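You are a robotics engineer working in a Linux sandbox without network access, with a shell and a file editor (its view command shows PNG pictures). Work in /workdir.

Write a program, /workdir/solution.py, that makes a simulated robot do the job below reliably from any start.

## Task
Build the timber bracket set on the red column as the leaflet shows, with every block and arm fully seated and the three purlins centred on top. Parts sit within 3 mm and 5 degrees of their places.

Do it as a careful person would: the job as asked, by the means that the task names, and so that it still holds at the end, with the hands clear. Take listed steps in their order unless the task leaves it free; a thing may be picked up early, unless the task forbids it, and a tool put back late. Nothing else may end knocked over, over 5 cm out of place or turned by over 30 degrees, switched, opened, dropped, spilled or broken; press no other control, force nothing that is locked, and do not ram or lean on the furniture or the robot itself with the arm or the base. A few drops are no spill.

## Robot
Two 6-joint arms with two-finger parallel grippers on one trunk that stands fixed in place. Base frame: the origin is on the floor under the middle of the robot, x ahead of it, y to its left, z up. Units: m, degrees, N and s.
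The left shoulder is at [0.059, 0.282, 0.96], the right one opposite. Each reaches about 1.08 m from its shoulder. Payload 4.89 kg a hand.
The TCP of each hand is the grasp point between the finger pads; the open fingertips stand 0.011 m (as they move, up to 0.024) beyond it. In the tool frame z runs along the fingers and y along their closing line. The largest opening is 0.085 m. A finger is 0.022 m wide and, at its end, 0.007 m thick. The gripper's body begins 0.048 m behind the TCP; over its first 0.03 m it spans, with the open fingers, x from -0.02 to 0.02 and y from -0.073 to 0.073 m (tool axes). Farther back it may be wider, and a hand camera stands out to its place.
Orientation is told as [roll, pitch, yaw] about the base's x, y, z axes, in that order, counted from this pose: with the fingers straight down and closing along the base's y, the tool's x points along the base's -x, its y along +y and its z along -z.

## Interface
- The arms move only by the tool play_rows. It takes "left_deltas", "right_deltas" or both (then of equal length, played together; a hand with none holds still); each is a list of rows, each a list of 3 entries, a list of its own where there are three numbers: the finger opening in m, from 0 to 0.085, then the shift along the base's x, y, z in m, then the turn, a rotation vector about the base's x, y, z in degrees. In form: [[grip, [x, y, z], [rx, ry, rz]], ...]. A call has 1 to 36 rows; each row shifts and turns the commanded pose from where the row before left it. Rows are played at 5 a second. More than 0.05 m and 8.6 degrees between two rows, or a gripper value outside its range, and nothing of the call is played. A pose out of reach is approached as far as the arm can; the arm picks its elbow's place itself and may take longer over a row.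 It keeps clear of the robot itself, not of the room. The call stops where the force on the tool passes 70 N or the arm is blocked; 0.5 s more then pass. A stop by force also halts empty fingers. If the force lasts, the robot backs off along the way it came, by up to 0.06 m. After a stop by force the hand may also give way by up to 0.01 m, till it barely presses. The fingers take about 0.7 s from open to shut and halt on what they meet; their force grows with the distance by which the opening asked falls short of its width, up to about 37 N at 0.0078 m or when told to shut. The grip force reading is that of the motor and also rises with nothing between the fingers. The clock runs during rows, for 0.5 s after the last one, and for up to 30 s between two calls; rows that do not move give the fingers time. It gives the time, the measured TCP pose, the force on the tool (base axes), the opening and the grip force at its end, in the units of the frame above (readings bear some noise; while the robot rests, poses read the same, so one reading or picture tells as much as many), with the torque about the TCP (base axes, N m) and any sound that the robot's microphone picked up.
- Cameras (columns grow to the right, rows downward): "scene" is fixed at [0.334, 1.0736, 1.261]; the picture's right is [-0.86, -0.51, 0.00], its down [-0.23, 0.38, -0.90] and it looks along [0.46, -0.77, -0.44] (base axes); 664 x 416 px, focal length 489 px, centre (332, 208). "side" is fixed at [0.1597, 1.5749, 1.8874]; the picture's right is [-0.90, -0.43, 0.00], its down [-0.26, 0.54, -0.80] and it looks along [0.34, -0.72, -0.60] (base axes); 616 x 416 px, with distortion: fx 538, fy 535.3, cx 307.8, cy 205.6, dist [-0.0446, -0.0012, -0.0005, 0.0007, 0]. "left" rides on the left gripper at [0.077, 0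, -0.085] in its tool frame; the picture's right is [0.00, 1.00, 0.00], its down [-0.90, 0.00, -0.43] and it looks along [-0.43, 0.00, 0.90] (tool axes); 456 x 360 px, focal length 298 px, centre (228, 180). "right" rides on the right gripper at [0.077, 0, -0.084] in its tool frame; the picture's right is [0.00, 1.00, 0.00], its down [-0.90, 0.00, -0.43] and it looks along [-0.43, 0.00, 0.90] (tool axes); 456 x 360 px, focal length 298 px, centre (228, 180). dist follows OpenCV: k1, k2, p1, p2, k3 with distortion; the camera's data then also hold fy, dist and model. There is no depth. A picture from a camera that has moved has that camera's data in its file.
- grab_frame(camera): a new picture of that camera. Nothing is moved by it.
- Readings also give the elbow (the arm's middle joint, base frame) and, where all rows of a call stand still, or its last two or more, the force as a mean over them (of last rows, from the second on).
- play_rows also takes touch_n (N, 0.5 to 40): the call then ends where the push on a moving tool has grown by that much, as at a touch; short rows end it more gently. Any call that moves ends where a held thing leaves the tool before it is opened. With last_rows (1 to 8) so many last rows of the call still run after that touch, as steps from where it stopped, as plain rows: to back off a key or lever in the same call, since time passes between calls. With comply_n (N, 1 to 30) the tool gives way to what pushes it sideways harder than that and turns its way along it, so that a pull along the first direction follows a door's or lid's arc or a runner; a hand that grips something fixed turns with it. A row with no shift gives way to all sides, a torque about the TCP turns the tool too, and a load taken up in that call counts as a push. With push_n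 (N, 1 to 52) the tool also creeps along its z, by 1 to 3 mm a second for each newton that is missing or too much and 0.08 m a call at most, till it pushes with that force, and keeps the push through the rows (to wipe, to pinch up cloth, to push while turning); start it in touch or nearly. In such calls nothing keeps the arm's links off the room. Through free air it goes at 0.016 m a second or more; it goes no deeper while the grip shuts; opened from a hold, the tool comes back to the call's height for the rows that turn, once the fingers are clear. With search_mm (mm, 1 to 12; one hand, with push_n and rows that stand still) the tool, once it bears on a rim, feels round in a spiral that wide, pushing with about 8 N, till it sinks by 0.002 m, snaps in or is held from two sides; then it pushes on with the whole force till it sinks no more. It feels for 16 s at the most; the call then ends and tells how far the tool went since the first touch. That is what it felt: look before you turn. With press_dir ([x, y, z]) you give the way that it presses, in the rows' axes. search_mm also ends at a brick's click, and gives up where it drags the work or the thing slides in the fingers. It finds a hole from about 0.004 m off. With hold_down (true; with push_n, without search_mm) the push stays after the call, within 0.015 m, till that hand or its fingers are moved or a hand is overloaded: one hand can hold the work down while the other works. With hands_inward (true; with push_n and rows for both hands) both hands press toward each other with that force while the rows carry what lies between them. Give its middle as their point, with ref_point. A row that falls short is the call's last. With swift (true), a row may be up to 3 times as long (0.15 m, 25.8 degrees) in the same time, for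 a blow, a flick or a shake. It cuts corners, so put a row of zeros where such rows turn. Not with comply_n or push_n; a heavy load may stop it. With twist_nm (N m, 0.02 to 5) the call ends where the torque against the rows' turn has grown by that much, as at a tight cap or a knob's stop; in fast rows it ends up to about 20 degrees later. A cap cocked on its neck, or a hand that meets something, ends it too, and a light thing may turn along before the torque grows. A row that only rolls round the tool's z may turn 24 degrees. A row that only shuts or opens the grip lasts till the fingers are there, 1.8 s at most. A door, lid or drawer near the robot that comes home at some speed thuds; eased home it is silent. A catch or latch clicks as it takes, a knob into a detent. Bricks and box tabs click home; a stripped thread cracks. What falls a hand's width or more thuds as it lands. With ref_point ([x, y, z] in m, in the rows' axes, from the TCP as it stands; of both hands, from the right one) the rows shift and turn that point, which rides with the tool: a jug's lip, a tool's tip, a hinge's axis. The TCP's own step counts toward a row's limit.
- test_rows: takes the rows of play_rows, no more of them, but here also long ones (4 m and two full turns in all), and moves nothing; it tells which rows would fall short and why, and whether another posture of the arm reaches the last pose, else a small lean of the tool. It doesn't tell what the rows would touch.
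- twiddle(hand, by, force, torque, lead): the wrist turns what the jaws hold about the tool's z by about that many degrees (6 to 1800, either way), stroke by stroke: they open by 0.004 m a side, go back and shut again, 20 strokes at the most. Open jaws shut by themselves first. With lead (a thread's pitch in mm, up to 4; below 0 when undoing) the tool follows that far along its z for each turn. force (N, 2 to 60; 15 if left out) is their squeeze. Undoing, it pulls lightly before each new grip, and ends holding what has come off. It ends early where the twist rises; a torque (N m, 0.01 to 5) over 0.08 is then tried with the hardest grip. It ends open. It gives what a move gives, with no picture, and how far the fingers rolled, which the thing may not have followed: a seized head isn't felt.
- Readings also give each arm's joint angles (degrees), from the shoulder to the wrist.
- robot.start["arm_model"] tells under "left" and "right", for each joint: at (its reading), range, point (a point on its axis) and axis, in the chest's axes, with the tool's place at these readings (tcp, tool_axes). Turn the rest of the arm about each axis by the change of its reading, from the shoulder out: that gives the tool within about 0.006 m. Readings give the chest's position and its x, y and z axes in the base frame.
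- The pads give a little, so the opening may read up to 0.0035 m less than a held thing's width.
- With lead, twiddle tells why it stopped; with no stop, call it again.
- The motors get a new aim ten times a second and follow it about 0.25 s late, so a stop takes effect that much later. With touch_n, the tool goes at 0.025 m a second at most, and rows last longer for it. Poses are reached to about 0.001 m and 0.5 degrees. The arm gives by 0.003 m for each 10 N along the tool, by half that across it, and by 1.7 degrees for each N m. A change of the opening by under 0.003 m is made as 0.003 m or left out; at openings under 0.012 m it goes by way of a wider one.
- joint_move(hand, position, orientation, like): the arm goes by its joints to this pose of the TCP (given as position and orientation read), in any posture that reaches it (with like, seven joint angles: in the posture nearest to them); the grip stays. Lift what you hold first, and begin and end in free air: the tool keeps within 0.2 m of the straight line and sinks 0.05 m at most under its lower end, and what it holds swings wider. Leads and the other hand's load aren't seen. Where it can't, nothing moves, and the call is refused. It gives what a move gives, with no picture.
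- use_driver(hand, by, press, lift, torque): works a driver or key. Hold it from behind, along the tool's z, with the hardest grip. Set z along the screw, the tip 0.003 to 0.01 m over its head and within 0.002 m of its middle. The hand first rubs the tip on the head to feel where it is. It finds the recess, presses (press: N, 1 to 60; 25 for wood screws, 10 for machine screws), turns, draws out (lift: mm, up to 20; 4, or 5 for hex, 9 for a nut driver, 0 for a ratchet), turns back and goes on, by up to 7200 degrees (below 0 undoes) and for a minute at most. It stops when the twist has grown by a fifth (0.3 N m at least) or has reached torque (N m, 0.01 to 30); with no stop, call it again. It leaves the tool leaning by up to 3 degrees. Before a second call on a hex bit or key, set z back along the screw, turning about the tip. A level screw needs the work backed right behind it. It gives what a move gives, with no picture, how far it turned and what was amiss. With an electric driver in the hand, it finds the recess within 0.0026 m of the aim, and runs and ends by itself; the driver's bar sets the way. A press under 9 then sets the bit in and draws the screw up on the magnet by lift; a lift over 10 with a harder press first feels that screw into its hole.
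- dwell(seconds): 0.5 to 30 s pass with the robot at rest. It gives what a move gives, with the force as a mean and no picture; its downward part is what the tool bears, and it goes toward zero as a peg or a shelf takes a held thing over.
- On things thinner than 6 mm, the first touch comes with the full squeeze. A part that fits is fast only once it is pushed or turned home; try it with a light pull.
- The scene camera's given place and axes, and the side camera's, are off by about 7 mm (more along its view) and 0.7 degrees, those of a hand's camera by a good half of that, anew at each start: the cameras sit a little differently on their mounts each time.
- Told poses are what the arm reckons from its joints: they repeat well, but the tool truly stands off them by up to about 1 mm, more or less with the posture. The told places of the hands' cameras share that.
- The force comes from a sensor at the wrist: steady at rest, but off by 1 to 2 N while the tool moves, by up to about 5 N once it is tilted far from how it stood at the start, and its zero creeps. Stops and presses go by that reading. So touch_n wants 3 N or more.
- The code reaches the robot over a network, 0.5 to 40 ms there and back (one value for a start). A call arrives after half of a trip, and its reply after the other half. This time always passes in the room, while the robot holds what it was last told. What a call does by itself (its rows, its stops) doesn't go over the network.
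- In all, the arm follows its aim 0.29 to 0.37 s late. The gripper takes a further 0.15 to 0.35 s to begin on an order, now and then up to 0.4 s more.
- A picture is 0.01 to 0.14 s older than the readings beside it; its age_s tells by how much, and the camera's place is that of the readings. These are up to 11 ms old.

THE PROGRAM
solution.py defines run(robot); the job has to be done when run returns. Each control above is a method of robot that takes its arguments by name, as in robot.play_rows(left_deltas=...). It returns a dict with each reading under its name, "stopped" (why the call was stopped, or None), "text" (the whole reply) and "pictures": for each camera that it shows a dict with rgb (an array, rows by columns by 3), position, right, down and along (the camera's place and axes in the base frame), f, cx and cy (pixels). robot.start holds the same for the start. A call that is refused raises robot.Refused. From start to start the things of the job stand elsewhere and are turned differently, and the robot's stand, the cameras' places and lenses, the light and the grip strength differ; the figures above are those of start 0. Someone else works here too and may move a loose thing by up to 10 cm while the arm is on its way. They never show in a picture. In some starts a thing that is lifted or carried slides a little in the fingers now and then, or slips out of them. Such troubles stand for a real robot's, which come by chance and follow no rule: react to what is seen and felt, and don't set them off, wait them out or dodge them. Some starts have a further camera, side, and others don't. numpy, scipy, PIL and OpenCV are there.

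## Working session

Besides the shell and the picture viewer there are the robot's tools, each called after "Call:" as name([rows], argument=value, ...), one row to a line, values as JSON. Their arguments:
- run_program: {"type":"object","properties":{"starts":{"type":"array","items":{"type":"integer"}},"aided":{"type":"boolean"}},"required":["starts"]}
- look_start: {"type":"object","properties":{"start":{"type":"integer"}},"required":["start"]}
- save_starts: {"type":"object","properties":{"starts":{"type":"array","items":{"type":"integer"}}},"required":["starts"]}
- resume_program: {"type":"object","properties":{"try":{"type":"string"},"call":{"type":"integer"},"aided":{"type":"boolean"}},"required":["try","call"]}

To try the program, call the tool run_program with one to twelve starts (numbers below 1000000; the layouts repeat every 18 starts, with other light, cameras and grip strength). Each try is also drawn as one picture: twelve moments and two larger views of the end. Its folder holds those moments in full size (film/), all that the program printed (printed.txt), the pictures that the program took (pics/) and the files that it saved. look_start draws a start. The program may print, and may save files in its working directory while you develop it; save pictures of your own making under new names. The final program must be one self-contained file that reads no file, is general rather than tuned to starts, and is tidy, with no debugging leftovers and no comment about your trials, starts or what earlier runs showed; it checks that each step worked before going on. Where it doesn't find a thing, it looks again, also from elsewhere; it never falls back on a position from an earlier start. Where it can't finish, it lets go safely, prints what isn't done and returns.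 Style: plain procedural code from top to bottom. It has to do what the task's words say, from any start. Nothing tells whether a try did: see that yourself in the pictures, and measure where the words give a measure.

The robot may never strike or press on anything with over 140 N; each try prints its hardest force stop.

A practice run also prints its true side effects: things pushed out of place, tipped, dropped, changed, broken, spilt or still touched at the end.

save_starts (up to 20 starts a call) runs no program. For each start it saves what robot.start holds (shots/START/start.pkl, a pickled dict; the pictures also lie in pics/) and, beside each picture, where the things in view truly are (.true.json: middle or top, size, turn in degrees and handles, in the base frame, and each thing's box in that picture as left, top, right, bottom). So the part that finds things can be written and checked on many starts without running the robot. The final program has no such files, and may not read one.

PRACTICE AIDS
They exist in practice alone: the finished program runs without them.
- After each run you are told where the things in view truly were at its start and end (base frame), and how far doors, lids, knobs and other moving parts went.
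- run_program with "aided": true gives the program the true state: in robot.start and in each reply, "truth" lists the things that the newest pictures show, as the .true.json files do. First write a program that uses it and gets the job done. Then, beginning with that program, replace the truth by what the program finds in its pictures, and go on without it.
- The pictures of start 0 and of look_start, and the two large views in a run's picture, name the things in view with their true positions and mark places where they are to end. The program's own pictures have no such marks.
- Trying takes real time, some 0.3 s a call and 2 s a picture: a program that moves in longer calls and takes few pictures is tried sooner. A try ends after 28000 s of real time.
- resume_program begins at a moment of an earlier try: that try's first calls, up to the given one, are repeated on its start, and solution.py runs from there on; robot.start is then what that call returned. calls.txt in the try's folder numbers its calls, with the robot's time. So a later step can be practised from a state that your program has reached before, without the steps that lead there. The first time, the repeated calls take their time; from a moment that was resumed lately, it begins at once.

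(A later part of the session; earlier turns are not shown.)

```bash
cd /workdir; cat dev/src/e.py
```

```text
# ---------------------------------------------------------------- looking about

def sweep(hand, spots):
    """Pictures straight down on these spots of the bench; after each trouble from slightly other places."""
    make_way_for(hand)
    views = []
    for spot in spots + 25 * np.sin(np.array([2, 3]) * world.troubles):
        travel(hand, viewpoint(hand, np.array([*spot, world.bench]), 370, 160, 25), 85)
        views.append(snapshot(hand))
    return views


def sweep_round(place):
    return sweep("left" if place[1] > 100 else "right", place[:2] + [(-90, -70), (-90, 70), (50, 70), (50, -70)])


def sweep_bench():
    views = []
    for hand, rows in (("left", (200, 390, 580, 770)), ("right", (20, -170, -360))):
        views += sweep(hand, [(700, y) for y in rows] + [(920, y) for y in rows[::-1]])
    return views


def column_hand():
    return "left" if world.column.pose[1, 3] > 0 else "right"


def circle(hand, height):
    """Leads a camera round the column, and stops at four places."""
    make_way_for(hand)
    for twist, tilt in ((90, 10), (0, -12), (-80, 10), (-150, 25)):
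        travel(hand, viewpoint(hand, world.column.pose[:3, 3] + [0, 0, height], 250, twist, tilt), 85)
        yield


def explore():
    """Finds the column, calibrates both cameras on it, finds the parts and charts the bench."""
    overview = sweep_bench()
    balance_colours(overview)
    find_column(overview)
    adjust(overview)
    find_parts(overview, fallen=False)
    chart_bench(overview)
    adjust([snapshot(hand) for hand in ("right", "left") for _ in circle(hand, 30)] + overview)
    search(overview)
    chart_bench(overview)


def support_of(thing, fits):
    """How well these fits bear a thing out; 1 if it was not in sight."""
    mine = [found for found in fits if found.thing is thing]
    return np.average([f.support for f in mine], weights=[f.size for f in mine]) if mine else 1


def search(views):
    """Gives up the loose parts that these views do not bear out, and looks in them for all that is lost."""
    fits = [found for view in views for found in study(view)]
    for thing in things("loose"):
        if support_of(thing, fits) < 0.7:
            thing.state = "lost"
    find_parts(views, fallen=True)


def search_anywhere(views):
    """Searches these views for parts that lie flat, then for those that do not. One may have fallen into its seat."""
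    search(views)
    for kind in missing_kinds():
        for thing in things("lost"):
            if thing.kind == kind and not find_stray(thing, views):
                break
    for thing, step in product(things("loose"), STEPS):
        if thing.kind == step[0] and step in open_steps() and is_seated(thing, step):
            thing.state, thing.step = "built", step


def look_for_lost():
    """Looks round the places where parts were last known, then round the column, and then over the whole bench."""
    for hand in SIDE:
        withdraw(hand)
    for thing in things("lost"):
        if thing.state == "lost" and thing.pose[0, 3] > 0:
            search_anywhere(sweep_round(thing.pose[:3, 3]))
    if things("lost"):
        search_anywhere([snapshot(column_hand()) for _ in circle(column_hand(), 120)])
    if things("lost"):
        search_anywhere(sweep_bench())
    if things("lost"):
        raise Trouble("not found: " + ", ".join(missing_kinds()))


# ---------------------------------------------------------------- taking and leaving parts

def grip(hand, grasp):
    """Shuts the fingers, and tells whether they hold the part by its width."""
    play(hand, [tcp(hand)], 0)
    return abs(opening_of(hand) - grasp.width) < 4


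def backed(tool, distance):
    """A grasp, raised as steeply as its fingers can pass the part."""
    return frame(tool[:3, :3], tool[:3, 3] + distance * unit([0, 0, 1] - tool[2, 1] * tool[:3, 1]))


def pick(thing, plan):
    hand, opening, tool = plan.hand, plan.opening, plan.grip @ plan.grasp.tool
    make_way_for(hand)
    travel(hand, backed(thing.pose @ tool, LIFT), opening)
    fits = look(hand)
    if not seen(thing, fits) or support_of(thing, fits) < 0.7 and not thing.doubted:
        thing.state, thing.doubted = "lost", True
        raise Trouble(f"a {thing.kind} is not where it was")
    shift(hand, difference(backed(thing.pose @ tool, LIFT - 6), tool_of(hand)), opening)
    if shift(hand, difference(thing.pose @ tool, tool_of(hand)), opening, touch_n=6) or not grip(hand, plan.grasp):
        play(hand, [tcp(hand)], opening)
        play(hand, [backed(tcp(hand), LIFT)], opening)
        thing.state = "lost"
        world.misses.append(thing.pose @ tool)
        raise Trouble(f"the fingers missed a {thing.kind}")
    thing.pose = thing.pose @ plan.grip
    note_held(thing, hand, plan.grasp)
    carry(thing, [0, 0, LIFT, 0, 0, 0])


def check_held(thing):
    if opening_of(thing.hand) < thing.grasp.width - 4:
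        play(thing.hand, [tcp(thing.hand)], 0, still=6)
    if opening_of(thing.hand) < 8:
        note_standing(thing, "lost", pose_of(thing), ON_BENCH)
        raise Trouble(f"a {thing.kind} slipped out of the fingers")


def check_seen(thing):
    if not seen(thing, look(thing.hand)):
        raise Trouble(f"the {thing.kind} has shifted in the fingers")


def carry(thing, change, **options):
    """Shifts the hand that holds a part; gives why it was stopped, or None."""
    stopped = shift(thing.hand, change, 0, **options)
    check_held(thing)
    return stopped


def way_to(thing, pose):
    """The change of the hand that takes a held part to a pose."""
    return difference(pose @ inverse(thing.pose), tool_of(thing.hand))


def bring(thing, pose):
    try:
        travel(thing.hand, pose @ inverse(thing.pose), 0)
    finally:
        check_held(thing)


def can_leave(thing, pose):
    """Whether the hand can let a part go at this pose, as it now sits in the fingers."""
    tool, points = pose @ inverse(thing.pose), np.vstack([obstacles(), overhangs()])
    return strain(thing.hand, tool) < 1.1 and clearance(thing.hand, tool, thing.grasp.width + 7, points) > 0.5


def let_go(thing, state, pose, doubt):
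    hand, opening = thing.hand, thing.grasp.width + 7
    play(hand, [tcp(hand)], opening)
    note_standing(thing, state, pose, doubt)
    shift(hand, [0, 0, LIFT / 2, 0, 0, 0], opening, stride=4, still=0)
    shift(hand, [0, 0, LIFT / 2, 0, 0, 0], opening)


def set_down(thing, pose):
    """Lowers a held part till it touches the bench. It then counts as lost, so that it is found anew."""
    bring(thing, raised(pose, LIFT))
    look(thing.hand)
    carry(thing, way_to(thing, raised(pose, LIFT - 8)))
    carry(thing, [0, 0, 7 - LIFT, 0, 0, 0], stride=3, touch_n=3)
    let_go(thing, "lost", pose, ON_BENCH)


def put_away(thing):
    """Sets a held part down on free bench, upright if the grasp allows."""
    for lie in lies_of(thing.kind):
        for spot, twin in product(islice(free_spots(thing, lie), 0, 150, 5), likenesses(thing.kind)):
            if points_down(spot @ twin @ inverse(thing.pose)) and can_leave(thing, spot @ twin):
                return set_down(thing, spot @ twin)
    raise Trouble(f"there is no room for the {thing.kind}")


def skew_for(thing):
    """The least skew with which a hand can take a part from where it lies, or None."""
    return next((skew for skew in (0, 20, -20, 35, -35) if plan_move(thing, thing.pose, None, skew=skew)), None)


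def move_aside(thing, lie=np.eye(3), seats=(), limit=20):
    """Puts a part on free bench, from where a hand can take it on to one of these seats. Tells whether it could."""
    skew = skew_for(thing)
    for spot in islice(free_spots(thing, lie), 0, 0 if skew is None else 200, 5):
        if not seats or any(plan_move(thing, spot, seat, limit) for seat in seats):
            if plan := plan_move(thing, thing.pose, spot, skew=skew):
                pick(thing, plan)
                set_down(thing, plan.goal)
                return True
    return False


def clear_round(thing):
    """Takes away the nearest loose part that hems this one in. Tells whether there was one."""
    gaps = [(gap_between(bounds_of(thing), apply(inverse(thing.pose), body_of(other))), other)
            for other in things("loose") if other is not thing]
    return any(gap < 21 and move_aside(other) for gap, other in sorted(gaps, key=lambda entry: entry[0]))


# ---------------------------------------------------------------- righting a fallen part

def is_upright(thing):
    return "purlin" in thing.kind or thing.pose[2, 2] > 0.85


def top_of(thing):
    return apply(thing.pose, MODELS[thing.kind].corners)[:, 2].max()


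def is_astray(thing):
    """Whether a loose part does anything but stand on the bench."""
    return not is_upright(thing) or top_of(thing) > world.bench + MODELS[thing.kind].high[2] + 5


def meeting(thing, taker):
    """A grasp for the other hand on a held part's upper side, and a pose of the part at which both hands can meet."""
    giver, points = inverse(thing.pose), obstacles()
    fingers = apply(giver, np.vstack([lattice(low, high) for low, high in gripper_boxes(thing.grasp.width + 16)]))
    ways = []
    for grasp, twin in product(grasps_of(thing.kind), likenesses(thing.kind)):
        tool = twin @ grasp.tool
        if tool[2, 2] < -0.8 and tool[:3, 2] @ giver[:3, 2] > -0.8:
            gap = gap_between(gripper_boxes(grasp.width + 20), apply(inverse(tool), fingers))
            ways += [(grasp.cost + (30 - gap) / 4, grasp, twin)] if gap > 12 else []
    places = GRID[::24, ::24][cv2.erode(np.uint8(world.free), np.ones((31, 31)))[::24, ::24] > 0]
    places = places[np.linalg.norm(places - world.column.pose[:2, 3], axis=1) > 190]
    places = sorted(places, key=lambda place: np.linalg.norm(place - [600, 0]))[:15]
    for _, grasp, twin in sorted(ways, key=lambda way: way[0])[:60:3]:
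        one, two = giver[:3, 2], (twin @ grasp.tool)[:3, 2]
        up, across = -unit(one + two), SIDE[taker] * unit(one - two)
        for height, lean, yaw, place in product((140, 260), (0, -35), (0, 30, -30, 55, -55), places):
            pose = frame(turn(y=lean, z=yaw) @ [np.cross(across, up), across, up], [*place, world.bench + height])
            tools = [(hand, pose @ tool @ frame(place=(0, 0, back))) for back in (0, -100)
                     for hand, tool in ((thing.hand, giver), (taker, twin @ grasp.tool))]
            if all(strain(*tool) < 0.5 for tool in tools) and all(clearance(*tool, 50, points) > 20 for tool in tools) \
                    and gap_to(bounds_of(thing), pose, points) > 25:
                return grasp, twin, pose
    raise Trouble(f"the hands cannot pass the {thing.kind}")


def pass_over(thing):
    """Passes a held part to the other hand, which takes it from its upper side."""
    giver, taker = thing.hand, other_hand(thing.hand)
    grasp, twin, pose = meeting(thing, taker)
    back, opening, loose = frame(place=(0, 0, -100)), grasp.width + 20, thing.grasp.width + 16
    bring(thing, pose)
    check_seen(thing)
    tool = pose_of(thing) @ twin @ grasp.tool
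    travel(taker, tool @ back, opening)
    stopped = play(taker, [tool @ frame(place=(0, 0, -30))], opening) or play(taker, [tool], opening, touch_n=6)
    if stopped or not grip(taker, grasp):
        play(taker, [tcp(taker)], opening)
        play(taker, [tool @ back], opening)
        make_way_for(giver)
        check_held(thing)
        raise Trouble(f"the {taker} hand missed the {thing.kind}")
    play(giver, [tcp(giver)], loose)
    note_standing(thing, "loose", pose_of(thing) @ twin, spread_of(2, 2, 2, 1, 1, 1))
    note_held(thing, taker, grasp)
    play(giver, [tcp(giver) @ back], loose, stride=15)
    make_way_for(taker)


def take_back(thing):
    """Takes the last part off the set, if this fallen part lies in or under the set. Tells whether it did."""
    if not things("built") or distance_between(thing.pose, world.column.pose) > 170:
        return False
    last = max(things("built"), key=lambda other: STEPS.index(other.step))
    last.state = "loose"
    if move_aside(last):
        return True
    last.state = "built"
    return False


def set_upright(thing):
    """Makes one move toward standing a part up. A block may first be laid on its side; a long part changes hands."""
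    is_block = "block" in thing.kind
    if (is_upright(thing) or is_block and thing.pose[2, 2] > -0.5) and move_aside(thing):
        return
    if is_block:
        stands = list(islice(free_spots(thing), 0, 20, 5))
        if any(move_aside(thing, lie, stands, 12) for lie in (turn(x=90, z=-150), turn(y=-90, z=-60))):
            return
    elif not is_upright(thing) and (skew := skew_for(thing)) is not None:
        pick(thing, plan_move(thing, thing.pose, None, skew=skew))
        pass_over(thing)
        return put_away(thing)
    if not clear_round(thing) and not take_back(thing):
        raise Trouble(f"a fallen {thing.kind} is out of reach")


# ---------------------------------------------------------------- joining

HOVER = 1.0  # how far over its seat a part is let go, so that the hand never bears on the stack
NUDGES = [(0, 0), (0, 0.4), (0, -0.4), (0.5, 0), (-0.5, 0), (0, 0.8), (0, -0.8)]  # along and across, try by try


def drawn_seat(step):
    """A step's place, as the leaflet has it."""
    return world.column.pose @ frame(turn(z=step[4]), step[1:4])


def nearest_twin(kind, pose, goal):
    """Of the poses that look like this one, the nearest to the goal."""
    return min((pose @ twin for twin in likenesses(kind)), key=lambda twin: np.abs(twin - goal)[:3, :3].max())


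def misfit(thing, step):
    """The change from a step's drawn seat to a part's pose."""
    return difference(nearest_twin(thing.kind, thing.pose, drawn_seat(step)), drawn_seat(step))


def is_seated(thing, step):
    off = misfit(thing, step)
    if "purlin" in thing.kind and abs(off[:3] @ thing.pose[:3, 0]) > 2:
        return False
    return abs(off[2]) < 1.5 and np.hypot(*off[3:5]) < 3.5 and abs(off[5]) < 4 and np.hypot(*off[:2]) < 3


def is_uppermost(thing):
    later = [other for other in things("built") if STEPS.index(other.step) > STEPS.index(thing.step)]
    return not any((covers(thing, 0) & covers(other, 0)).any() for other in later)


def true_seat(step):
    """Where a step's part fits the parts under it as they stand, the corners of those joints, and how far they sag."""
    seat, local = drawn_seat(step), inverse(drawn_seat(step))
    rows, wanted, corners, sag = [], [], [], 0
    for other in things("fixed", "built"):
        drawn = drawn_seat(other.step) if other.state == "built" else other.pose
        offset = local @ nearest_twin(other.kind, other.pose, drawn) @ inverse(drawn) @ seat
        theirs, model = apply(local @ drawn, MODELS[other.kind].corners), MODELS[step[0]]
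        low, high = np.maximum(model.low, theirs.min(0)), np.minimum(model.high, theirs.max(0))
        if (high - low > 1).all():
            joint = box(*np.c_[low, high].ravel())
            shifts = apply(offset, joint) - joint
            for axis in (1,) if other.kind == "bearing block" else (0, 1):
                rows += [[1 - axis, axis, (axis * x - (1 - axis) * y) * RAD] for x, y, _ in joint]
                wanted += list(shifts[:, axis])
            corners.append(joint)
            sag = max(sag, abs(shifts[:, 2].mean()))
    x, y, yaw = np.linalg.lstsq(np.vstack([rows, np.diag([0.1, 0.1, 0.4])]), np.r_[wanted, 0, 0, 0], rcond=None)[0]
    return SimpleNamespace(pose=seat @ frame(turn(z=yaw), (x, y, 0)), joint=np.vstack(corners), sag=sag)


def loosen_stack():
    """Allows for the loose stack having turned or shifted as a whole, and each of its parts a little by itself."""
    whole = np.zeros((len(world.doubt), 6))
    for thing in things("built"):
        whole[thing.entry] = lever(thing.pose, raised(world.column.pose, 60))
        world.doubt[thing.entry, thing.entry] += spread_of(0.1, 0.1, 0.03, 0.03, 0.03, 0.15)
    world.doubt += whole @ spread_of(0.15, 0.15, 0, 0.05, 0.05, 0.3) @ whole.T


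def level_stack():
    """Takes it that the built parts rest level on each other, till a picture says otherwise."""
    info, fits = spread_of(0, 0, 5, 7, 7, 0), []
    for thing in things("built"):
        rows = np.zeros((6, len(world.doubt)))
        rows[:, thing.entry], rows[:, world.column.entry] = np.eye(6), -np.eye(6)
        fits.append(SimpleNamespace(rows=rows, info=info, pull=-info @ misfit(thing, thing.step)))
    learn(fits)


def over_joint(step):
    seat = true_seat(step)
    return raised(seat.pose, step[5] + 3 + seat.sag)


def line_up(thing, step, aim):
    """Brings a held part to rest just over its joint, landing anew till it is exact: the arm moves in coarse steps.

    Gives the upward force on the hand while the part hangs free.
    """
    hand = thing.hand
    if not can_leave(thing, true_seat(step).pose @ aim):
        raise Trouble(f"the {thing.kind} has slid too far in the fingers")
    if carry(thing, way_to(thing, over_joint(step) @ aim), touch_n=5):
        raise Trouble(f"something lies in the way of the {thing.kind}")
    unloaded = upward_force(hand)
    for attempt in range(30):
        change = way_to(thing, over_joint(step) @ aim)
        goal = moved(tcp(hand), change * (0.6 if attempt > 2 and np.abs(change).max() < 1 else 1))
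        top = within_reach(hand, moved(goal, np.array([0, 0, 30, 0, 0, -6 * np.sign(posture(hand, goal).twist)])))
        play(hand, [top, top, goal], 0)
        check_held(thing)
        check_seen(thing)
        seat = true_seat(step)
        if not can_leave(thing, seat.pose @ aim):
            raise Trouble(f"the {thing.kind} has slid too far in the fingers")
        error = apply(over_joint(step), seat.joint) - apply(pose_of(thing) @ inverse(aim), seat.joint)
        if np.abs(error[:, :2]).max() < 0.15 + 0.012 * attempt and np.ptp(error[:, 2]) < 0.8 + 0.015 * attempt \
                and abs(error[:, 2].mean()) < 1.5:
            return unloaded
    raise Trouble(f"the {thing.kind} could not be lined up")


def lower(thing, step, aim, unloaded):
    """Lowers a lined-up part past each rim of its joint. Tells whether it went home without bearing on the stack."""
    rims, limit = (30, 15, 9) if step[5] == 30 else (step[5],), 1.5 if any(step[1:3]) else 3
    for stage, height in enumerate([rim - 2.5 for rim in rims] + [HOVER]):
        seat = true_seat(step)
        change = way_to(thing, raised(seat.pose, height) @ aim)
        stopped = carry(thing, change if stage else change * [0, 0, 1, 0, 0, 0], stride=2, touch_n=4)
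        loosen_stack()
        check_seen(thing)
        caught = stopped or upward_force(thing.hand) > unloaded + limit
        if caught and way_to(thing, seat.pose @ aim)[2] < -0.7 or true_seat(step).sag > seat.sag + 1:
            return False
    return True


def square_up(thing, step, twin):
    """Eases a part that is home, and the loose stack with it, back toward the drawn place."""
    goal, corners = raised(drawn_seat(step), HOVER) @ twin, MODELS[thing.kind].corners
    drift = np.abs(apply(goal, corners) - apply(pose_of(thing), corners))[:, :2].max()
    if drift > 0.8:
        carry(thing, way_to(thing, goal) * min(1, 1.2 / drift), touch_n=3)
        loosen_stack()
        check_seen(thing)


def insert(thing, step, goal):
    """Sets a held part in, lets it go and checks that it sits.

    A block aims outward along its arm: caught on its tenon's outer edge, it would tip the arm.
    """
    twin = inverse(drawn_seat(step)) @ nearest_twin(thing.kind, drawn_seat(step), goal)
    outward = np.clip(turn(z=step[4])[:2, 0] @ step[1:3], -1.1, 1.1)
    level_stack()
    bring(thing, raised(true_seat(step).pose, step[5] + 33) @ twin)
    for along, across in NUDGES:
        aim = frame(place=(outward + along, across, 0)) @ twin
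        check_seen(thing)
        unloaded = line_up(thing, step, aim)
        if lower(thing, step, aim, unloaded):
            break
        carry(thing, way_to(thing, raised(drawn_seat(step), step[5] + 33) @ twin) * [0, 0, 1, 0, 0, 0], stride=4)
        level_stack()
    else:
        raise Trouble(f"the {thing.kind} does not go in")
    square_up(thing, step, twin)
    thing.step, landed = step, pose_of(thing) @ inverse(twin)
    let_go(thing, "built", frame(turn(z=yaw_of(landed)), [*landed[:2, 3], drawn_seat(step)[2, 3]]),
           spread_of(0.4, 0.4, 0.1, 0.1, 0.1, 0.6))
    loosen_stack()
    if not seen(thing, look(thing.hand)):
        thing.state = "lost"
    elif not is_seated(thing, step):
        thing.state = "loose"
    if thing.state != "built":
        raise Trouble(f"the {thing.kind} did not stay in its seat")


def advance(step):
    """Makes the next move toward a step: clears the way, rights or fetches a part, or sets it in."""
    seat, kind = drawn_seat(step), step[0]
    coming = np.vstack([apply(raised(seat, -drop), MODELS[kind].body) for drop in (0, LIFT / 2, LIFT)])
    if astray := [thing for thing in things("loose") if is_astray(thing)]:
        return set_upright(max(astray, key=top_of))
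    for other in things("loose"):
        if other.kind != kind and distance_between(other.pose, seat) < 280:
            if not plan_move(other, other.pose, None, 7, coming=coming) and move_aside(other):
                return
    ready = sorted((t for t in things("loose") if t.kind == kind), key=lambda t: distance_between(t.pose, seat))
    for thing in ready:
        if not (easiest := plan_move(thing, None, seat)):
            raise Trouble(f"no hand can reach the seat of the {kind}")
        plan = plan_move(thing, thing.pose, seat, easiest.cost + 4)
        if not plan and move_aside(thing, seats=[seat], limit=easiest.cost + 1.5):
            return
        if plan := plan or plan_move(thing, thing.pose, seat):
            pick(thing, plan)
            return insert(thing, step, plan.goal)
    if not any(map(clear_round, ready)):
        raise Trouble(f"no {kind} is within reach")


def inspect():
    """Looks at the set from all round. An uppermost part that is gone counts as lost, one out of place as loose."""
    loosen_stack()
    level_stack()
    for thing in things("built"):
        along = np.r_[thing.pose[:3, 0], 0, 0, 0] * ("purlin" in thing.kind)
        world.doubt[thing.entry, thing.entry] += 5 ** 2 * np.outer(along, along)
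    fits = [found for _ in circle(column_hand(), 150) for found in look(column_hand())]
    for thing in sorted(things("built"), key=lambda thing: -STEPS.index(thing.step)):
        if is_uppermost(thing) and support_of(thing, fits) < 0.5:
            thing.state = "lost"
        elif is_uppermost(thing) and not is_seated(thing, thing.step):
            thing.state = "loose"


def open_steps():
    return [step for step in STEPS if step not in [thing.step for thing in things("built")]]


def build():
    """Makes move after move, till the set stands or one trouble keeps coming back.

    The set is inspected after each trouble, and when it is complete.
    """
    inspected, met = True, Counter()
    for _ in range(200):
        try:
            if things("held"):
                put_away(things("held")[0])
            elif world.column.state == "lost":
                explore()
            elif things("lost"):
                look_for_lost()
            elif not inspected:
                inspect()
                inspected = True
            elif open_steps():
                advance(open_steps()[0])
                inspected = bool(open_steps())
            else:
                return
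        except (Trouble, world.robot.Refused) as trouble:
            print(trouble)
            inspected, world.troubles = not things("built"), world.troubles + 1
            met[str(trouble), len(things("built"))] += 1
            if max(met.values()) > 4:
                return


def clear_hands():
    """Sets down what is still held, at the worst right under the hand, and parks both arms."""
    for thing in things("held"):
        with suppress(Trouble, world.robot.Refused):
            put_away(thing)
    for thing in things("held"):
        shift(thing.hand, [0, 0, world.bench - pose_of(thing)[2, 3], 0, 0, 0], 0, touch_n=3)
        let_go(thing, "lost", pose_of(thing), ON_BENCH)
    for hand in SIDE:
        with suppress(Trouble, world.robot.Refused):
            withdraw(hand)
            park(hand)


def run(robot):
    begin(robot)
    build()
    clear_hands()
    for step in open_steps():
        print(f"Not done: step {STEPS.index(step) + 1}, the {step[0]} at x {step[1]} mm, y {step[2]} mm on the column.")
```

```bash
cd /workdir; ls runs/025_start109 runs/025_start109/film; cat dev/src/a.py
```

```text
runs/025_start109:
calls.txt
dev.txt
film
film.png
ov
pics
printed.txt
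solution.py
w0047.pkl
w0076.pkl
w0121.pkl
w0156.pkl
w0192.pkl
w0219.pkl
w0241.pkl
w0264.pkl
w0291.pkl
w0319.pkl
w0345.pkl
w0375.pkl
w0616.pkl
w0652.pkl
w0692.pkl
w0713.pkl
w0735.pkl
w0768.pkl
w0793.pkl
w0816.pkl
w0846.pkl
w0889.pkl
wend.pkl

runs/025_start109/film:
00_0s.png
01_45s.png
02_108s.png
03_158s.png
04_233s.png
05_334s.png
06_470s.png
07_652s.png
08_897s.png
09_1049s.png
10_1227s.png
11_1439s.png
"""Builds the timber bracket set on the red column, in the leaflet's order.

All parts are found and followed in the hand cameras by fitting their edges. Each part is
held just over its joint, lined up by pictures and then lowered without pressing on the
loose stack. Lengths are in mm, angles in degrees; a pose is a 4 x 4 matrix in the base frame.
"""
from collections import Counter
from contextlib import suppress
from functools import cache
from itertools import islice, product
from types import SimpleNamespace

import cv2
import numpy as np
from scipy.linalg import block_diag
from scipy.spatial import ConvexHull, cKDTree
from scipy.spatial.distance import cdist
from scipy.spatial.transform import Rotation

SIDE = {"left": 1, "right": -1}
DOWN = np.diag([-1.0, 1.0, -1.0])
RAD = np.pi / 180
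world = SimpleNamespace()


class Trouble(Exception):
    """A step that did not work."""


# ---------------------------------------------------------------- poses

def turn(x=0, y=0, z=0):
    return Rotation.from_euler("xyz", [x, y, z], degrees=True).as_matrix()


def frame(rotation=np.eye(3), place=(0, 0, 0)):
    pose = np.eye(4)
    pose[:3, :3], pose[:3, 3] = rotation, place
    return pose


def inverse(pose):
    return frame(pose[:3, :3].T, -pose[:3, :3].T @ pose[:3, 3])


def apply(pose, points):
    return points @ pose[:3, :3].T + pose[:3, 3]


def moved(pose, change):
    """The pose shifted by change[:3] and turned about its own origin by the vector change[3:]."""
    spin = cv2.Rodrigues(np.asarray(change[3:], float) * RAD)[0]
    return frame(spin @ pose[:3, :3], pose[:3, 3] + change[:3])


def difference(goal, pose):
    """The change that moves pose to goal."""
    spin = Rotation.from_matrix(goal[:3, :3] @ pose[:3, :3].T).as_rotvec(degrees=True)
    return np.r_[goal[:3, 3] - pose[:3, 3], spin]


def raised(pose, height):
    return frame(pose[:3, :3], pose[:3, 3] + [0, 0, height])


def yaw_of(pose):
    return np.arctan2(pose[1, 0], pose[0, 0]) / RAD


def wrap(angle, period=360):
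    return (angle + period / 2) % period - period / 2


def unit(vectors):
    return vectors / np.maximum(np.linalg.norm(vectors, axis=-1, keepdims=True), 1e-9)


# ---------------------------------------------------------------- shapes
# A shape is a list of convex pieces. Its origin is the middle of its underside, and x runs
# along its length or its slot.

def box(x0, x1, y0, y1, z0, z1):
    return np.array([[x, y, z] for x in (x0, x1) for y in (y0, y1) for z in (z0, z1)], float)


def lattice(low, high):
    axes = [np.linspace(a, b, int((b - a) / 7) + 2) for a, b in zip(low, high)]
    return np.stack(np.meshgrid(*axes), -1).reshape(-1, 3)


def bar(profile):
    return np.array([[x, y, z] for x, z in profile for y in (-10, 10)], float)


def both_ends(*pieces):
    return [piece * [end, 1, 1] for piece in pieces for end in (1, -1)]


def arm_shape(half, tenon, notch_up):
    curve = [(half - 34 + 34 * np.sin(a), 18.5 * (1 - np.cos(a))) for a in np.linspace(0, np.pi / 2, 9)]
    web = box(-10.3, 10.3, -10, 10, 0, 15) + [0, 0, 0 if notch_up else 15]
    return [web] + both_ends(bar([(10.3, 30), (10.3, 0), *curve, (half, 30)]),
                             box(tenon - 5, tenon + 5, -5, 5, 30, 37))


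def block_shape(half, foot, waist, floor, height, crossed):
    body = np.vstack([box(-foot, foot, -foot, foot, 0, 0), box(-half, half, -half, half, waist, floor)])
    ear = box(10.3 if crossed else -half, half, 10.3, half, floor, height)
    ears = [ear, ear * [1, -1, 1]]
    return [body] + (both_ends(*ears) if crossed else ears)


def beam_shape():
    beak = bar([(72.3, 0), (95, 0), (115, 16.5), (103, 30), (72.3, 30)])
    return [box(-72.3, 72.3, -10, 10, 15, 30)] + both_ends(beak, box(10.3, 51.7, -10, 10, 0, 15))


def column_shape():
    drum = np.array([[r * np.cos(a), r * np.sin(a), z] for a in np.arange(40) * np.pi / 20
                     for r, z in ((30, 11), (30, 52), (27, 60))])
    return [box(-65, 65, -65, 65, 0, 11), drum, box(-9, 9, -9, 9, 60, 71)]


SHAPES = {
    "column": column_shape(),
    "cap block": block_shape(28, 20, 15, 24, 39, True),
    "bearing block": block_shape(17, 12.5, 9, 14, 23, False),
    "cross slotted block": block_shape(19, 14, 9, 14, 23, True),
    "short arm": arm_shape(77, 62, True),
    "crossing arm": arm_shape(77, 62, False),
    "long arm": arm_shape(135, 120, True),
    "beam": beam_shape(),
    "short purlin": [box(-95, 95, -10, 10, 0, 20)],
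    "long purlin": [box(-150, 150, -10, 10, 0, 20)],
}

# The leaflet's order: the kind, its x, y, z and yaw on the column, and how deep its joint is.
STEPS = [
    ("cap block", 0, 0, 60, 0, 11),
    ("short arm", 0, 0, 84, 90, 15),
    ("crossing arm", 0, 0, 84, 0, 30),
    *[("bearing block", 0, y, 114, 90, 7) for y in (62, -62)],
    *[("cross slotted block", x, 0, 114, 0, 7) for x in (62, -62)],
    *[("short arm", x, 0, 128, 90, 9) for x in (62, -62)],
    ("long arm", 0, 0, 128, 90, 9),
    ("beam", 0, 0, 128, 0, 30),
    *[("bearing block", end * x, end * y, 158, 90, 7) for x, y in ((62, 62), (62, -62), (0, 120)) for end in (1, -1)],
    *[("short purlin", x, 0, 172, 90, 9) for x in (62, -62)],
    ("long purlin", 0, 0, 172, 90, 9),
]


def solid_of(pieces):
    """The bounding planes of all pieces, and where each piece's planes begin."""
    planes = [np.unique(ConvexHull(piece).equations.round(5) + 0.0, axis=0) for piece in pieces]
    return SimpleNamespace(planes=np.vstack(planes), corners=np.vstack(pieces),
                           starts=np.cumsum([0] + [len(p) for p in planes[:-1]]))


def distance_from(solid, points):
    """About how far points lie outside a solid; below zero within it."""
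    beyond = points @ solid.planes[:, :3].T + solid.planes[:, 3]
    return np.maximum.reduceat(beyond, solid.starts, axis=-1).min(-1)


def inside(solid, points):
    return distance_from(solid, points) < 1e-3


def model_of(pieces):
    """A shape with points along its edges, for pictures, and through its body, for clearance."""
    model, samples = solid_of(pieces), []
    for piece in pieces:
        hull = ConvexHull(piece)
        for face, neighbours in enumerate(hull.neighbors):
            for other in neighbours[neighbours > face]:
                normals = hull.equations[[face, other], :3]
                if normals[0] @ normals[1] < 0.99999:
                    a, b = piece[np.intersect1d(hull.simplices[face], hull.simplices[other])]
                    count = max(1, int(np.linalg.norm(b - a) / 1.3))
                    samples += [[a + (b - a) * (k + 0.5) / count, unit(b - a), *normals] for k in range(count)]
    point, along, one, two = np.array(samples).transpose(1, 0, 2)
    angles = (np.arange(36)[:, None] + 0.5) * 10 * RAD
    ring = one[:, None] * np.cos(angles) + np.cross(along, one)[:, None] * np.sin(angles)
    filled = inside(model, point[:, None] + 0.1 * ring).sum(1)
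    smooth = (one * two).sum(1) > 0.93
    keep = np.where(smooth, filled <= 19, (filled < 36) & (filled != 18))
    model.edges = [part[keep] for part in (point, along, one, two, smooth)]
    model.low, model.high = model.corners.min(0), model.corners.max(0)
    grid = lattice(model.low, model.high)
    model.body = np.vstack([grid[inside(model, grid)], point[keep][::4], model.corners])
    return model


MODELS = {kind: model_of(pieces) for kind, pieces in SHAPES.items()}


@cache
def likenesses(kind):
    """The turns about its own middle that leave a part looking the same."""
    middle = frame(place=(MODELS[kind].low + MODELS[kind].high) / 2)
    yaws = range(0, 360, 90 if kind in ("cap block", "cross slotted block") else 180)
    rolls = range(0, 360, 90 if "purlin" in kind else 360)
    return [middle @ frame(turn(x=roll, z=yaw)) @ inverse(middle) for yaw in yaws for roll in rolls]


def lies_of(kind):
    """The ways in which a part can lie on the bench, upright first."""
    if "purlin" in kind:
        return [np.eye(3)]
    lies = [turn(x=roll) for roll in ((0, 90, 62, 180) if "block" in kind else (0, 90, 180))]
    return lies + ([turn(y=90), turn(y=62)] if kind == "bearing block" else [])


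def fingertip(opening):
    """How far the fingertips stand beyond the TCP."""
    return 24 - 13 * (opening / 85) ** 2


@cache
def gripper_boxes(opening):
    """Fingers, knuckles, body, rear casing and camera in the tool frame, as (lowest, highest) corners."""
    half, tip = opening / 2, fingertip(opening)
    finger = [((-11, half, tip - 12), (11, half + 7.5, tip)),
              ((-11.5, half, tip - 40), (11.5, half + 13, tip - 12)),
              ((-15, half, tip - 62), (15, half + 29, tip - 39)),
              ((-20, half - 4, -110), (20, max(62, half + 31), -43))]
    mirrored = [((a[0], -b[1], a[2]), (b[0], -a[1], b[2])) for a, b in finger]
    body = [((-39, -42, -250), (39, 42, -66)), ((-52, -16, -122), (-38, 16, -78)), ((38, -17, -122), (97, 17, -76))]
    return np.array(finger + mirrored + body)
```

```bash
cd /workdir; cat dev/src/b.py
```

```text
# ---------------------------------------------------------------- pictures

def tcp(hand):
    place = 1000 * np.array(world.reply[hand + "_position"])
    return frame(turn(*world.reply[hand + "_orientation"]) @ DOWN, place)


def opening_of(hand):
    return 1000 * world.reply[hand + "_grip_width"]


def upward_force(hand):
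    return world.reply.get(hand + "_mean force", world.reply[hand + "_wrist_force"])[2]


def view_of(hand, picture):
    """A picture with its edge strength in eight directions, and the fingers that stand in it."""
    image = cv2.GaussianBlur(picture["rgb"].astype(np.float32), (0, 0), 0.6)
    dx, dy = (cv2.Sobel(image, -1, a, 1 - a) / 8 for a in (1, 0))
    slopes = np.array([np.linalg.norm(dx * np.cos(a) + dy * np.sin(a), axis=2)
                       for a in np.arange(8, dtype=np.float32) * np.float32(np.pi / 8)])
    strong = 5 + 2 * np.median(slopes[0])
    edges = np.clip((slopes - 1.5 * np.roll(slopes, 4, 0)) / strong, 0, 1)
    fingers = [box(a[0] - 1, b[0] + 1, a[1] - 0.3, b[1] + 0.3, a[2], b[2] + 1)
               for a, b in gripper_boxes(opening_of(hand))[:8]]
    return SimpleNamespace(hand=hand, tool=tcp(hand), image=image, edges=edges, strong=strong, f=picture["f"],
                           centre=np.array([picture["cx"], picture["cy"]]) - 0.5,
                           size=np.array(image.shape[1::-1]), fingers=solid_of(fingers), colours=None)


def snapshot(hand):
    return view_of(hand, world.robot.grab_frame(camera=hand)["pictures"][hand])


def camera_of(view):
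    arm = world.arms[view.hand]
    return moved(view.tool, arm.sway) @ arm.eye


def pixels(view, points):
    """Where points, given in the camera's frame, fall in the picture."""
    return view.f * points[..., :2] / np.maximum(points[..., 2:], 1) + view.centre


def in_picture(view, spots, border=5):
    return ((spots > border) & (spots < view.size - 1 - border)).all(-1)


def hidden(view, points, blockers):
    """Which of the camera-frame points lie behind a blocker, a (solid, pose in that frame)."""
    covered = np.zeros(len(points), bool)
    spots, length = pixels(view, points), np.linalg.norm(points, axis=1)
    for solid, pose in blockers:
        outline = pixels(view, apply(pose, solid.corners))
        near = np.flatnonzero(~covered & ((spots > outline.min(0)) & (spots < outline.max(0))).all(1))
        normals = solid.planes[:, :3] @ pose[:3, :3].T
        facing = (points[near] / length[near, None]) @ normals.T
        cut = (normals @ pose[:3, 3] - solid.planes[:, 3] - 0.02) / np.where(facing == 0, 1e-9, facing)
        enter = np.maximum.reduceat(np.where(facing < 0, cut, 0), solid.starts, axis=1)
        leave = np.minimum.reduceat(np.where(facing < 0, np.inf, cut), solid.starts, axis=1)
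        covered[near] = ((enter < leave) & (enter < length[near, None] - 0.3)).any(1)
    return covered


def blockers_in(view, shown):
    """The fingers and the (kind, camera-frame pose) things shown, as blockers."""
    return [(view.fingers, inverse(world.arms[view.hand].eye))] + [(MODELS[k], pose) for k, pose in shown]


def trace(view, points, along):
    """The pixels of camera-frame edge points, and the edges' normals in the picture."""
    spots = pixels(view, points)
    return spots, unit(pixels(view, points + 0.1 * along) - spots)[..., ::-1] * [1, -1]


def outlines_of(view, shown, others=()):
    """For each (kind, camera-frame pose), the edge points in sight and how far to trust each."""
    blockers, outlines = blockers_in(view, [*shown, *others]), []
    for kind, pose in shown:
        point, along, one, two, smooth = MODELS[kind].edges
        sight = inverse(pose)[:3, 3] - point
        front, back = (sight * one).sum(1) > 0, (sight * two).sum(1) > 0
        seen = apply(pose, point)
        keep = np.flatnonzero(np.where(smooth, front != back, front | back) & (seen[:, 2] > 25)
                              & in_picture(view, pixels(view, seen)))
        keep = keep[~hidden(view, seen[keep], blockers)]
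        spots, normals = trace(view, seen[keep], along[keep] @ pose[:3, :3].T)
        outward = pixels(view, apply(pose, point[keep] + 0.1 * (one + two)[keep])) - spots
        outlines.append(SimpleNamespace(
            point=point[keep], along=along[keep], spots=spots, normals=normals,
            rim=(front != back)[keep] * np.sign((outward * normals).sum(1)),
            span=np.minimum(1, 0.13 * view.f / seen[keep, 2] * 4)))
    spots, normals = np.vstack([o.spots for o in outlines]), np.vstack([o.normals for o in outlines])
    clear = np.ones(len(spots))
    pairs = cKDTree(spots).query_pairs(3.2, output_type="ndarray").T
    for a, b in (pairs, pairs[::-1]):
        clear[a[np.abs(((spots[b] - spots[a]) * normals[a]).sum(1)) > 0.5]] = 0.1
    for outline, part in zip(outlines, np.split(clear, np.cumsum([len(o.spots) for o in outlines]))):
        outline.clear = part
    return outlines


def directions(normals):
    return np.round(np.arctan2(normals[..., 1], normals[..., 0]) * 8 / np.pi).astype(int) % 8


def blurred(edges, blur):
    return np.minimum(np.array([cv2.GaussianBlur(layer, (0, 0), blur) for layer in edges]) * max(1, blur), 1)


def best_shift(view, outline, reach):
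    """The shift in pixels that lays an outline best on the picture's edges, and how well."""
    every = slice(None, None, 1 + len(outline.spots) // 300)
    shifts = np.mgrid[-reach:reach + 1, -reach:reach + 1].reshape(2, -1).T
    at = np.clip(np.round(outline.spots[every]).astype(int)[:, None] + shifts, 0, view.size - 1)
    match = view.edges[directions(outline.normals[every])[:, None], at[..., 1], at[..., 0]].mean(0)
    match -= 0.0005 * np.linalg.norm(shifts, axis=1)
    return shifts[match.argmax()], match.max()


def hunt(sights, pose, doubt):
    """Searches far round a pose, within the covariance doubt, for the best match in these (view, outline) sights."""
    random, changes = np.random.default_rng(0), np.zeros((1, 6))
    for scale, blur in ((1, 4), (0.35, 2.5), (0.12, 1.3), (0.04, 0.6)):
        tries = random.choice(changes, 3000) + scale * random.multivariate_normal(np.zeros(6), doubt, 3000)
        changes = np.vstack([changes, tries])
        spins = Rotation.from_rotvec(changes[:, 3:], degrees=True).as_matrix() @ pose[:3, :3]
        match = -0.002 * len(sights) * (changes @ np.linalg.pinv(doubt, 1e-6) * changes).sum(1)
        for view, outline in sights:
            every = slice(None, None, 1 + len(outline.spots) // 150)
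            points = outline.point[every] @ spins.transpose(0, 2, 1) + pose[:3, 3] + changes[:, None, :3]
            spots = pixels(view, apply(inverse(camera_of(view)), points))
            at = np.clip(np.round(spots).astype(int), 0, view.size - 1)
            strength = blurred(view.edges, blur)[directions(outline.normals[every]), at[..., 1], at[..., 0]]
            match += np.where(in_picture(view, spots, 0), strength, 0.3).mean(1)
        changes = changes[np.argsort(-match)[:40]]
    return moved(pose, changes[0])


def nearest_edges(view, spots, normals, reach):
    """For each spot the distance along its normal to the likeliest edge, and that edge's strength."""
    steps = np.arange(-reach - 1.5, reach + 1.6, 0.5)
    line = spots[:, None] + normals[:, None] * steps[:, None]
    beside = normals[:, None, ::-1] * [1, -1]
    profile = sum(cv2.remap(view.image, (line + k * beside).astype(np.float32), None, cv2.INTER_CUBIC,
                            borderMode=cv2.BORDER_REPLICATE) for k in (-1, 0, 1)) / 3
    slope = np.linalg.norm(profile[:, 2:] - profile[:, :-2], axis=2)
    before, peak, after, steps = slope[:, :-2], slope[:, 1:-1], slope[:, 2:], steps[2:-2]
    merit = np.sqrt(peak) * ((peak > before) & (peak >= after)) * np.exp(-(steps / reach) ** 2)
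    best = np.arange(len(spots)), merit.argmax(1)
    bend = np.minimum(before[best] - 2 * peak[best] + after[best], -1e-6)
    offset = steps[best[1]] + np.clip(0.25 * (before[best] - after[best]) / bend, -0.5, 0.5)
    return offset, np.minimum(peak[best] / view.strong, 1) ** 2 * (merit[best] > 0)


def fit(view, outline, pose, doubt):
    """Moves a pose, within the covariance doubt, till its outline lies on the picture's edges.

    Gives the fitted pose, the share of the outline that found an edge, and the measurement:
    an information matrix and its pull on the pose that was given.
    """
    camera = camera_of(view)
    spread = 2.5 * np.sqrt(np.linalg.eigvalsh(doubt[:3, :3])[-1]) * view.f
    reach = int(min(30, spread / np.linalg.norm(pose[:3, 3] - camera[:3, 3])))
    shift = best_shift(view, outline, reach)[0] if reach > 3 else np.zeros(2)
    change = np.zeros(6)
    for search in (4, 4, 3, 2, 2, 2):
        fitted = moved(pose, change)
        local = inverse(camera) @ fitted
        points = apply(local, outline.point)
        spots, normals = trace(view, points, outline.along @ local[:3, :3].T)
        offset, strength = nearest_edges(view, spots + shift, normals, search)
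        trust = strength * np.maximum(0, 1 - (offset / search) ** 2) ** 2 / (1 + (3 * offset / search) ** 2)
        slope = np.c_[view.f * normals, -(normals * (spots - view.centre)).sum(1)] / points[:, 2:]
        slope = slope @ camera[:3, :3].T
        rows = np.c_[slope, np.cross(outline.point @ fitted[:3, :3].T, slope) * RAD, outline.rim]
        weighted = rows * (trust * outline.clear * outline.span)[:, None] / 0.6 ** 2
        info, pull = weighted.T @ rows, weighted.T @ (offset + normals @ shift)
        swell = info[:6, 6] / (info[6, 6] + 1 / 0.2 ** 2)  # glare and blur move the whole rim a little
        info, pull = info[:6, :6] - np.outer(swell, info[6, :6]), pull[:6] - swell * pull[6]
        pull = pull + info @ change
        change = doubt @ np.linalg.solve(np.eye(6) + info @ doubt, pull)
        shift = np.zeros(2)
    floor = np.linalg.inv(np.eye(6) + info * 0.03 ** 2)
    weight = outline.span * (0.4 + 0.6 * outline.clear)
    return SimpleNamespace(pose=moved(pose, change), change=change, info=floor @ info, pull=floor @ pull,
                           outline=outline, doubt=doubt,
                           support=weight @ (strength * (np.abs(offset) < 1)) / weight.sum(), size=weight.sum())


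# ---------------------------------------------------------------- what is known
# One covariance holds each camera's place on its hand, each arm's error of the moment (its sway)
# and every thing's pose. A held thing's pose is kept in the tool frame.

def spread_of(*sigmas):
    return np.diag(np.square(sigmas, dtype=float))


MOUNT = spread_of(3, 3, 4, 0.5, 0.5, 0.5)
SWAY = spread_of(0.5, 0.5, 0.4, 0.08, 0.08, 0.08)
ON_BENCH = spread_of(2, 2, 0, 0, 0, 3)
LEEWAY = {"fixed": spread_of(0, 0, 0, 0, 0, 0), "loose": spread_of(1.5, 1.5, 0, 0, 0, 2),
          "built": spread_of(0.6, 0.6, 0.6, 1, 1, 1.5), "held": spread_of(2, 0.2, 2, 0.2, 4, 0.2)}


def begin(robot):
    world.robot, world.reply, world.arms, world.troubles, world.misses = robot, robot.start, {}, 0, []
    entries = (slice(k, k + 6) for k in range(0, 999, 6))
    for hand in SIDE:
        picture = robot.start["pictures"][hand]
        axes = Rotation.from_matrix(np.c_[picture["right"], picture["down"], picture["along"]]).as_matrix()
        world.arms[hand] = SimpleNamespace(
            eye=inverse(tcp(hand)) @ frame(axes, 1000 * np.array(picture["position"])), sway=np.zeros(6),
            eye_entry=next(entries), sway_entry=next(entries), looked_from=tcp(hand), held=None, tint=None)
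    world.things = [SimpleNamespace(kind=kind, state="lost", pose=np.eye(4), entry=next(entries), doubted=False)
                    for kind in ["column"] + [step[0] for step in STEPS]]
    world.column, world.bench, world.rise = world.things[0], 740, np.zeros(GRID.shape[:2])
    doubt_all()


def doubt_all():
    world.doubt = block_diag(*[MOUNT, SWAY] * 2, *[ON_BENCH] * len(world.things))
    heights = [thing.entry.start + 2 for thing in world.things]
    world.doubt[np.ix_(heights, heights)] += 4 ** 2


def things(*states):
    return [thing for thing in world.things if thing.state in states]


def standing():
    return things("fixed", "loose", "built")


def tool_of(hand):
    """Where the tool truly stands."""
    return moved(tcp(hand), world.arms[hand].sway)


def body_of(thing):
    """Points all through a thing that is not held."""
    return apply(thing.pose, MODELS[thing.kind].body)


def distance_between(pose, other):
    """How far two poses lie apart, seen from above."""
    return np.linalg.norm(pose[:2, 3] - other[:2, 3])


def pose_of(thing):
    return tool_of(thing.hand) @ thing.pose if thing.state == "held" else thing.pose


def lever(pose, pivot):
    """The change of a pose that comes with a change of the pivot that carries it."""
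    rows = np.eye(6)
    rows[:3, 3:] = np.cross(np.eye(3), pose[:3, 3] - pivot[:3, 3]).T * RAD
    return rows


def axes_of(pose):
    return block_diag(pose[:3, :3], pose[:3, :3])


def restate(thing, state, pose, rows, doubt):
    """Gives a thing a new pose, whose error is rows times all present errors plus a doubt of its own."""
    change = np.eye(len(world.doubt))
    change[thing.entry] = rows
    world.doubt = change @ world.doubt @ change.T
    world.doubt[thing.entry, thing.entry] += doubt
    thing.state, thing.pose = state, pose


def note_standing(thing, state, pose, doubt):
    """Notes that a thing rests at this pose; its height is as well known as the column's."""
    rows = np.zeros((6, len(world.doubt)))
    rows[2, world.column.entry.start + 2] = 1
    if thing.state == "held":
        world.arms[thing.hand].held = None
    restate(thing, state, pose, rows, doubt)


def note_held(thing, hand, grasp):
    """Notes that a thing is gripped: the pads centre it and lay its sides along themselves."""
    arm, tool = world.arms[hand], tool_of(hand)
    rows = np.zeros((6, len(world.doubt)))
    rows[:, thing.entry], rows[:, arm.sway_entry] = axes_of(tool).T, -axes_of(tool).T @ lever(thing.pose, tool)
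    rows[1::2] = 0
    pose, meant = inverse(tool) @ thing.pose, inverse(grasp.tool)
    pose = moved(pose, np.r_[0, 0, 0, np.cross(pose[:3, :3] @ meant[1, :3], [0, 1, 0]) / RAD])
    pose[1, 3] -= apply(pose, grasp.tool[:3, 3])[1]
    restate(thing, "held", pose, rows, spread_of(0.6, 0.2, 0.2, 0.2, 0.3, 0.25))
    arm.held, thing.hand, thing.grasp = thing, hand, grasp


def measure(view, slack=0):
    """Fits every thing in sight; slack widens the search while the cameras' mounts are unsure."""
    arm = world.arms[view.hand]
    travel = difference(view.tool, arm.looked_from)
    kept = 0.97 * np.exp(-np.linalg.norm(travel[:3]) / 400 - np.linalg.norm(travel[3:]) / 200)
    arm.sway, arm.looked_from = kept * arm.sway, view.tool
    world.doubt[arm.sway_entry] *= kept
    world.doubt[:, arm.sway_entry] *= kept
    world.doubt[arm.sway_entry, arm.sway_entry] += (1 - kept ** 2) * SWAY
    camera, fits = camera_of(view), []
    near = [t for t in world.things if t is arm.held
            or t.state not in ("held", "lost") and np.linalg.norm(t.pose[:3, 3] - camera[:3, 3]) < 520]
    shown = [(thing.kind, inverse(camera) @ pose_of(thing)) for thing in near]
    for thing, outline in zip(near, outlines_of(view, shown) if near else []):
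        if outline.span.sum() < 20:
            continue
        pose, rows = pose_of(thing), np.zeros((6, len(world.doubt)))
        rows[:, arm.eye_entry] = -lever(pose, camera) @ axes_of(camera)
        if thing is arm.held:
            rows[:, thing.entry] = axes_of(view.tool)
        else:
            rows[:, thing.entry], rows[:, arm.sway_entry] = np.eye(6), -lever(pose, view.tool)
        doubt, leeway = rows @ world.doubt @ rows.T, rows[:, thing.entry] @ LEEWAY[thing.state] @ rows[:, thing.entry].T
        found = fit(view, outline, pose, doubt + leeway + spread_of(slack, slack, slack, 0, 0, 0))
        unmoved = doubt @ np.linalg.solve(np.eye(6) + found.info @ doubt, found.pull)
        found.thing, found.rows, found.surprise = thing, rows, found.pull @ (found.change - unmoved)
        fits.append(found)
    return fits


def learn(fits):
    """Brings all estimates in line with these fits of one picture."""
    if not fits:
        return
    info, pull = sum(f.rows.T @ f.info @ f.rows for f in fits), sum(f.rows.T @ f.pull for f in fits)
    doubt = np.linalg.solve(np.eye(len(info)) + world.doubt @ info, world.doubt)
    world.doubt = (doubt + doubt.T) / 2
    change = world.doubt @ pull
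    for arm in world.arms.values():
        arm.eye, arm.sway = arm.eye @ moved(np.eye(4), change[arm.eye_entry]), arm.sway + change[arm.sway_entry]
    for thing in world.things:
        thing.pose = moved(thing.pose, change[thing.entry])
    world.bench = world.column.pose[2, 3]


def outline_of(view, kind, pose, others):
    """The outline of a part at this pose, as far as the fingers and these other things leave it in sight."""
    local = inverse(camera_of(view))
    return outlines_of(view, [(kind, local @ pose)], [(t.kind, local @ pose_of(t)) for t in others])[0]


def relocate(view, found, fits):
    """Searches for a part that has slid in the fingers or been displaced on the stack. Tells whether it had."""
    thing, pose, tool = found.thing, pose_of(found.thing), tool_of(view.hand)
    slide = lever(pose, tool @ frame(place=(0, 0, 10))) @ axes_of(tool)
    doubt = slide @ spread_of(5, 0, 6, 0, 12, 0) @ slide.T if thing.state == "held" else spread_of(3, 3, 3, 4, 4, 4)
    pose = hunt([(view, found.outline)], pose, doubt)
    outline = outline_of(view, thing.kind, pose, [other.thing for other in fits if other is not found])
    if outline.span.sum() < 40:
        return False
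    again = fit(view, outline, pose, found.doubt)
    if again.support < max(0.72, found.support + (0.04 if thing.state == "held" else 0.15)):
        return False
    thing.pose = inverse(tool) @ again.pose if thing.state == "held" else again.pose
    world.doubt[thing.entry, thing.entry] += LEEWAY[thing.state]
    return True


def study(view):
    """Learns from a picture. Gives the fits of the things in sight."""
    fits = measure(view)
    for state, enough in (("held", 0.85), ("built", 0.7)):
        if sum(relocate(view, f, fits) for f in fits if f.thing.state == state and f.support < enough and f.size > 50):
            fits = measure(view)
    good = [found for found in fits if found.support > 0.6]
    for found in good:
        if found.surprise > 25:
            world.doubt[found.thing.entry, found.thing.entry] += LEEWAY[found.thing.state]
    learn(good)
    return fits


def look(hand):
    return study(snapshot(hand))


def seen(thing, fits):
    """The thing's fit, if the picture bears it out."""
    return next((found for found in fits if found.thing is thing and found.support > 0.6), None)
```

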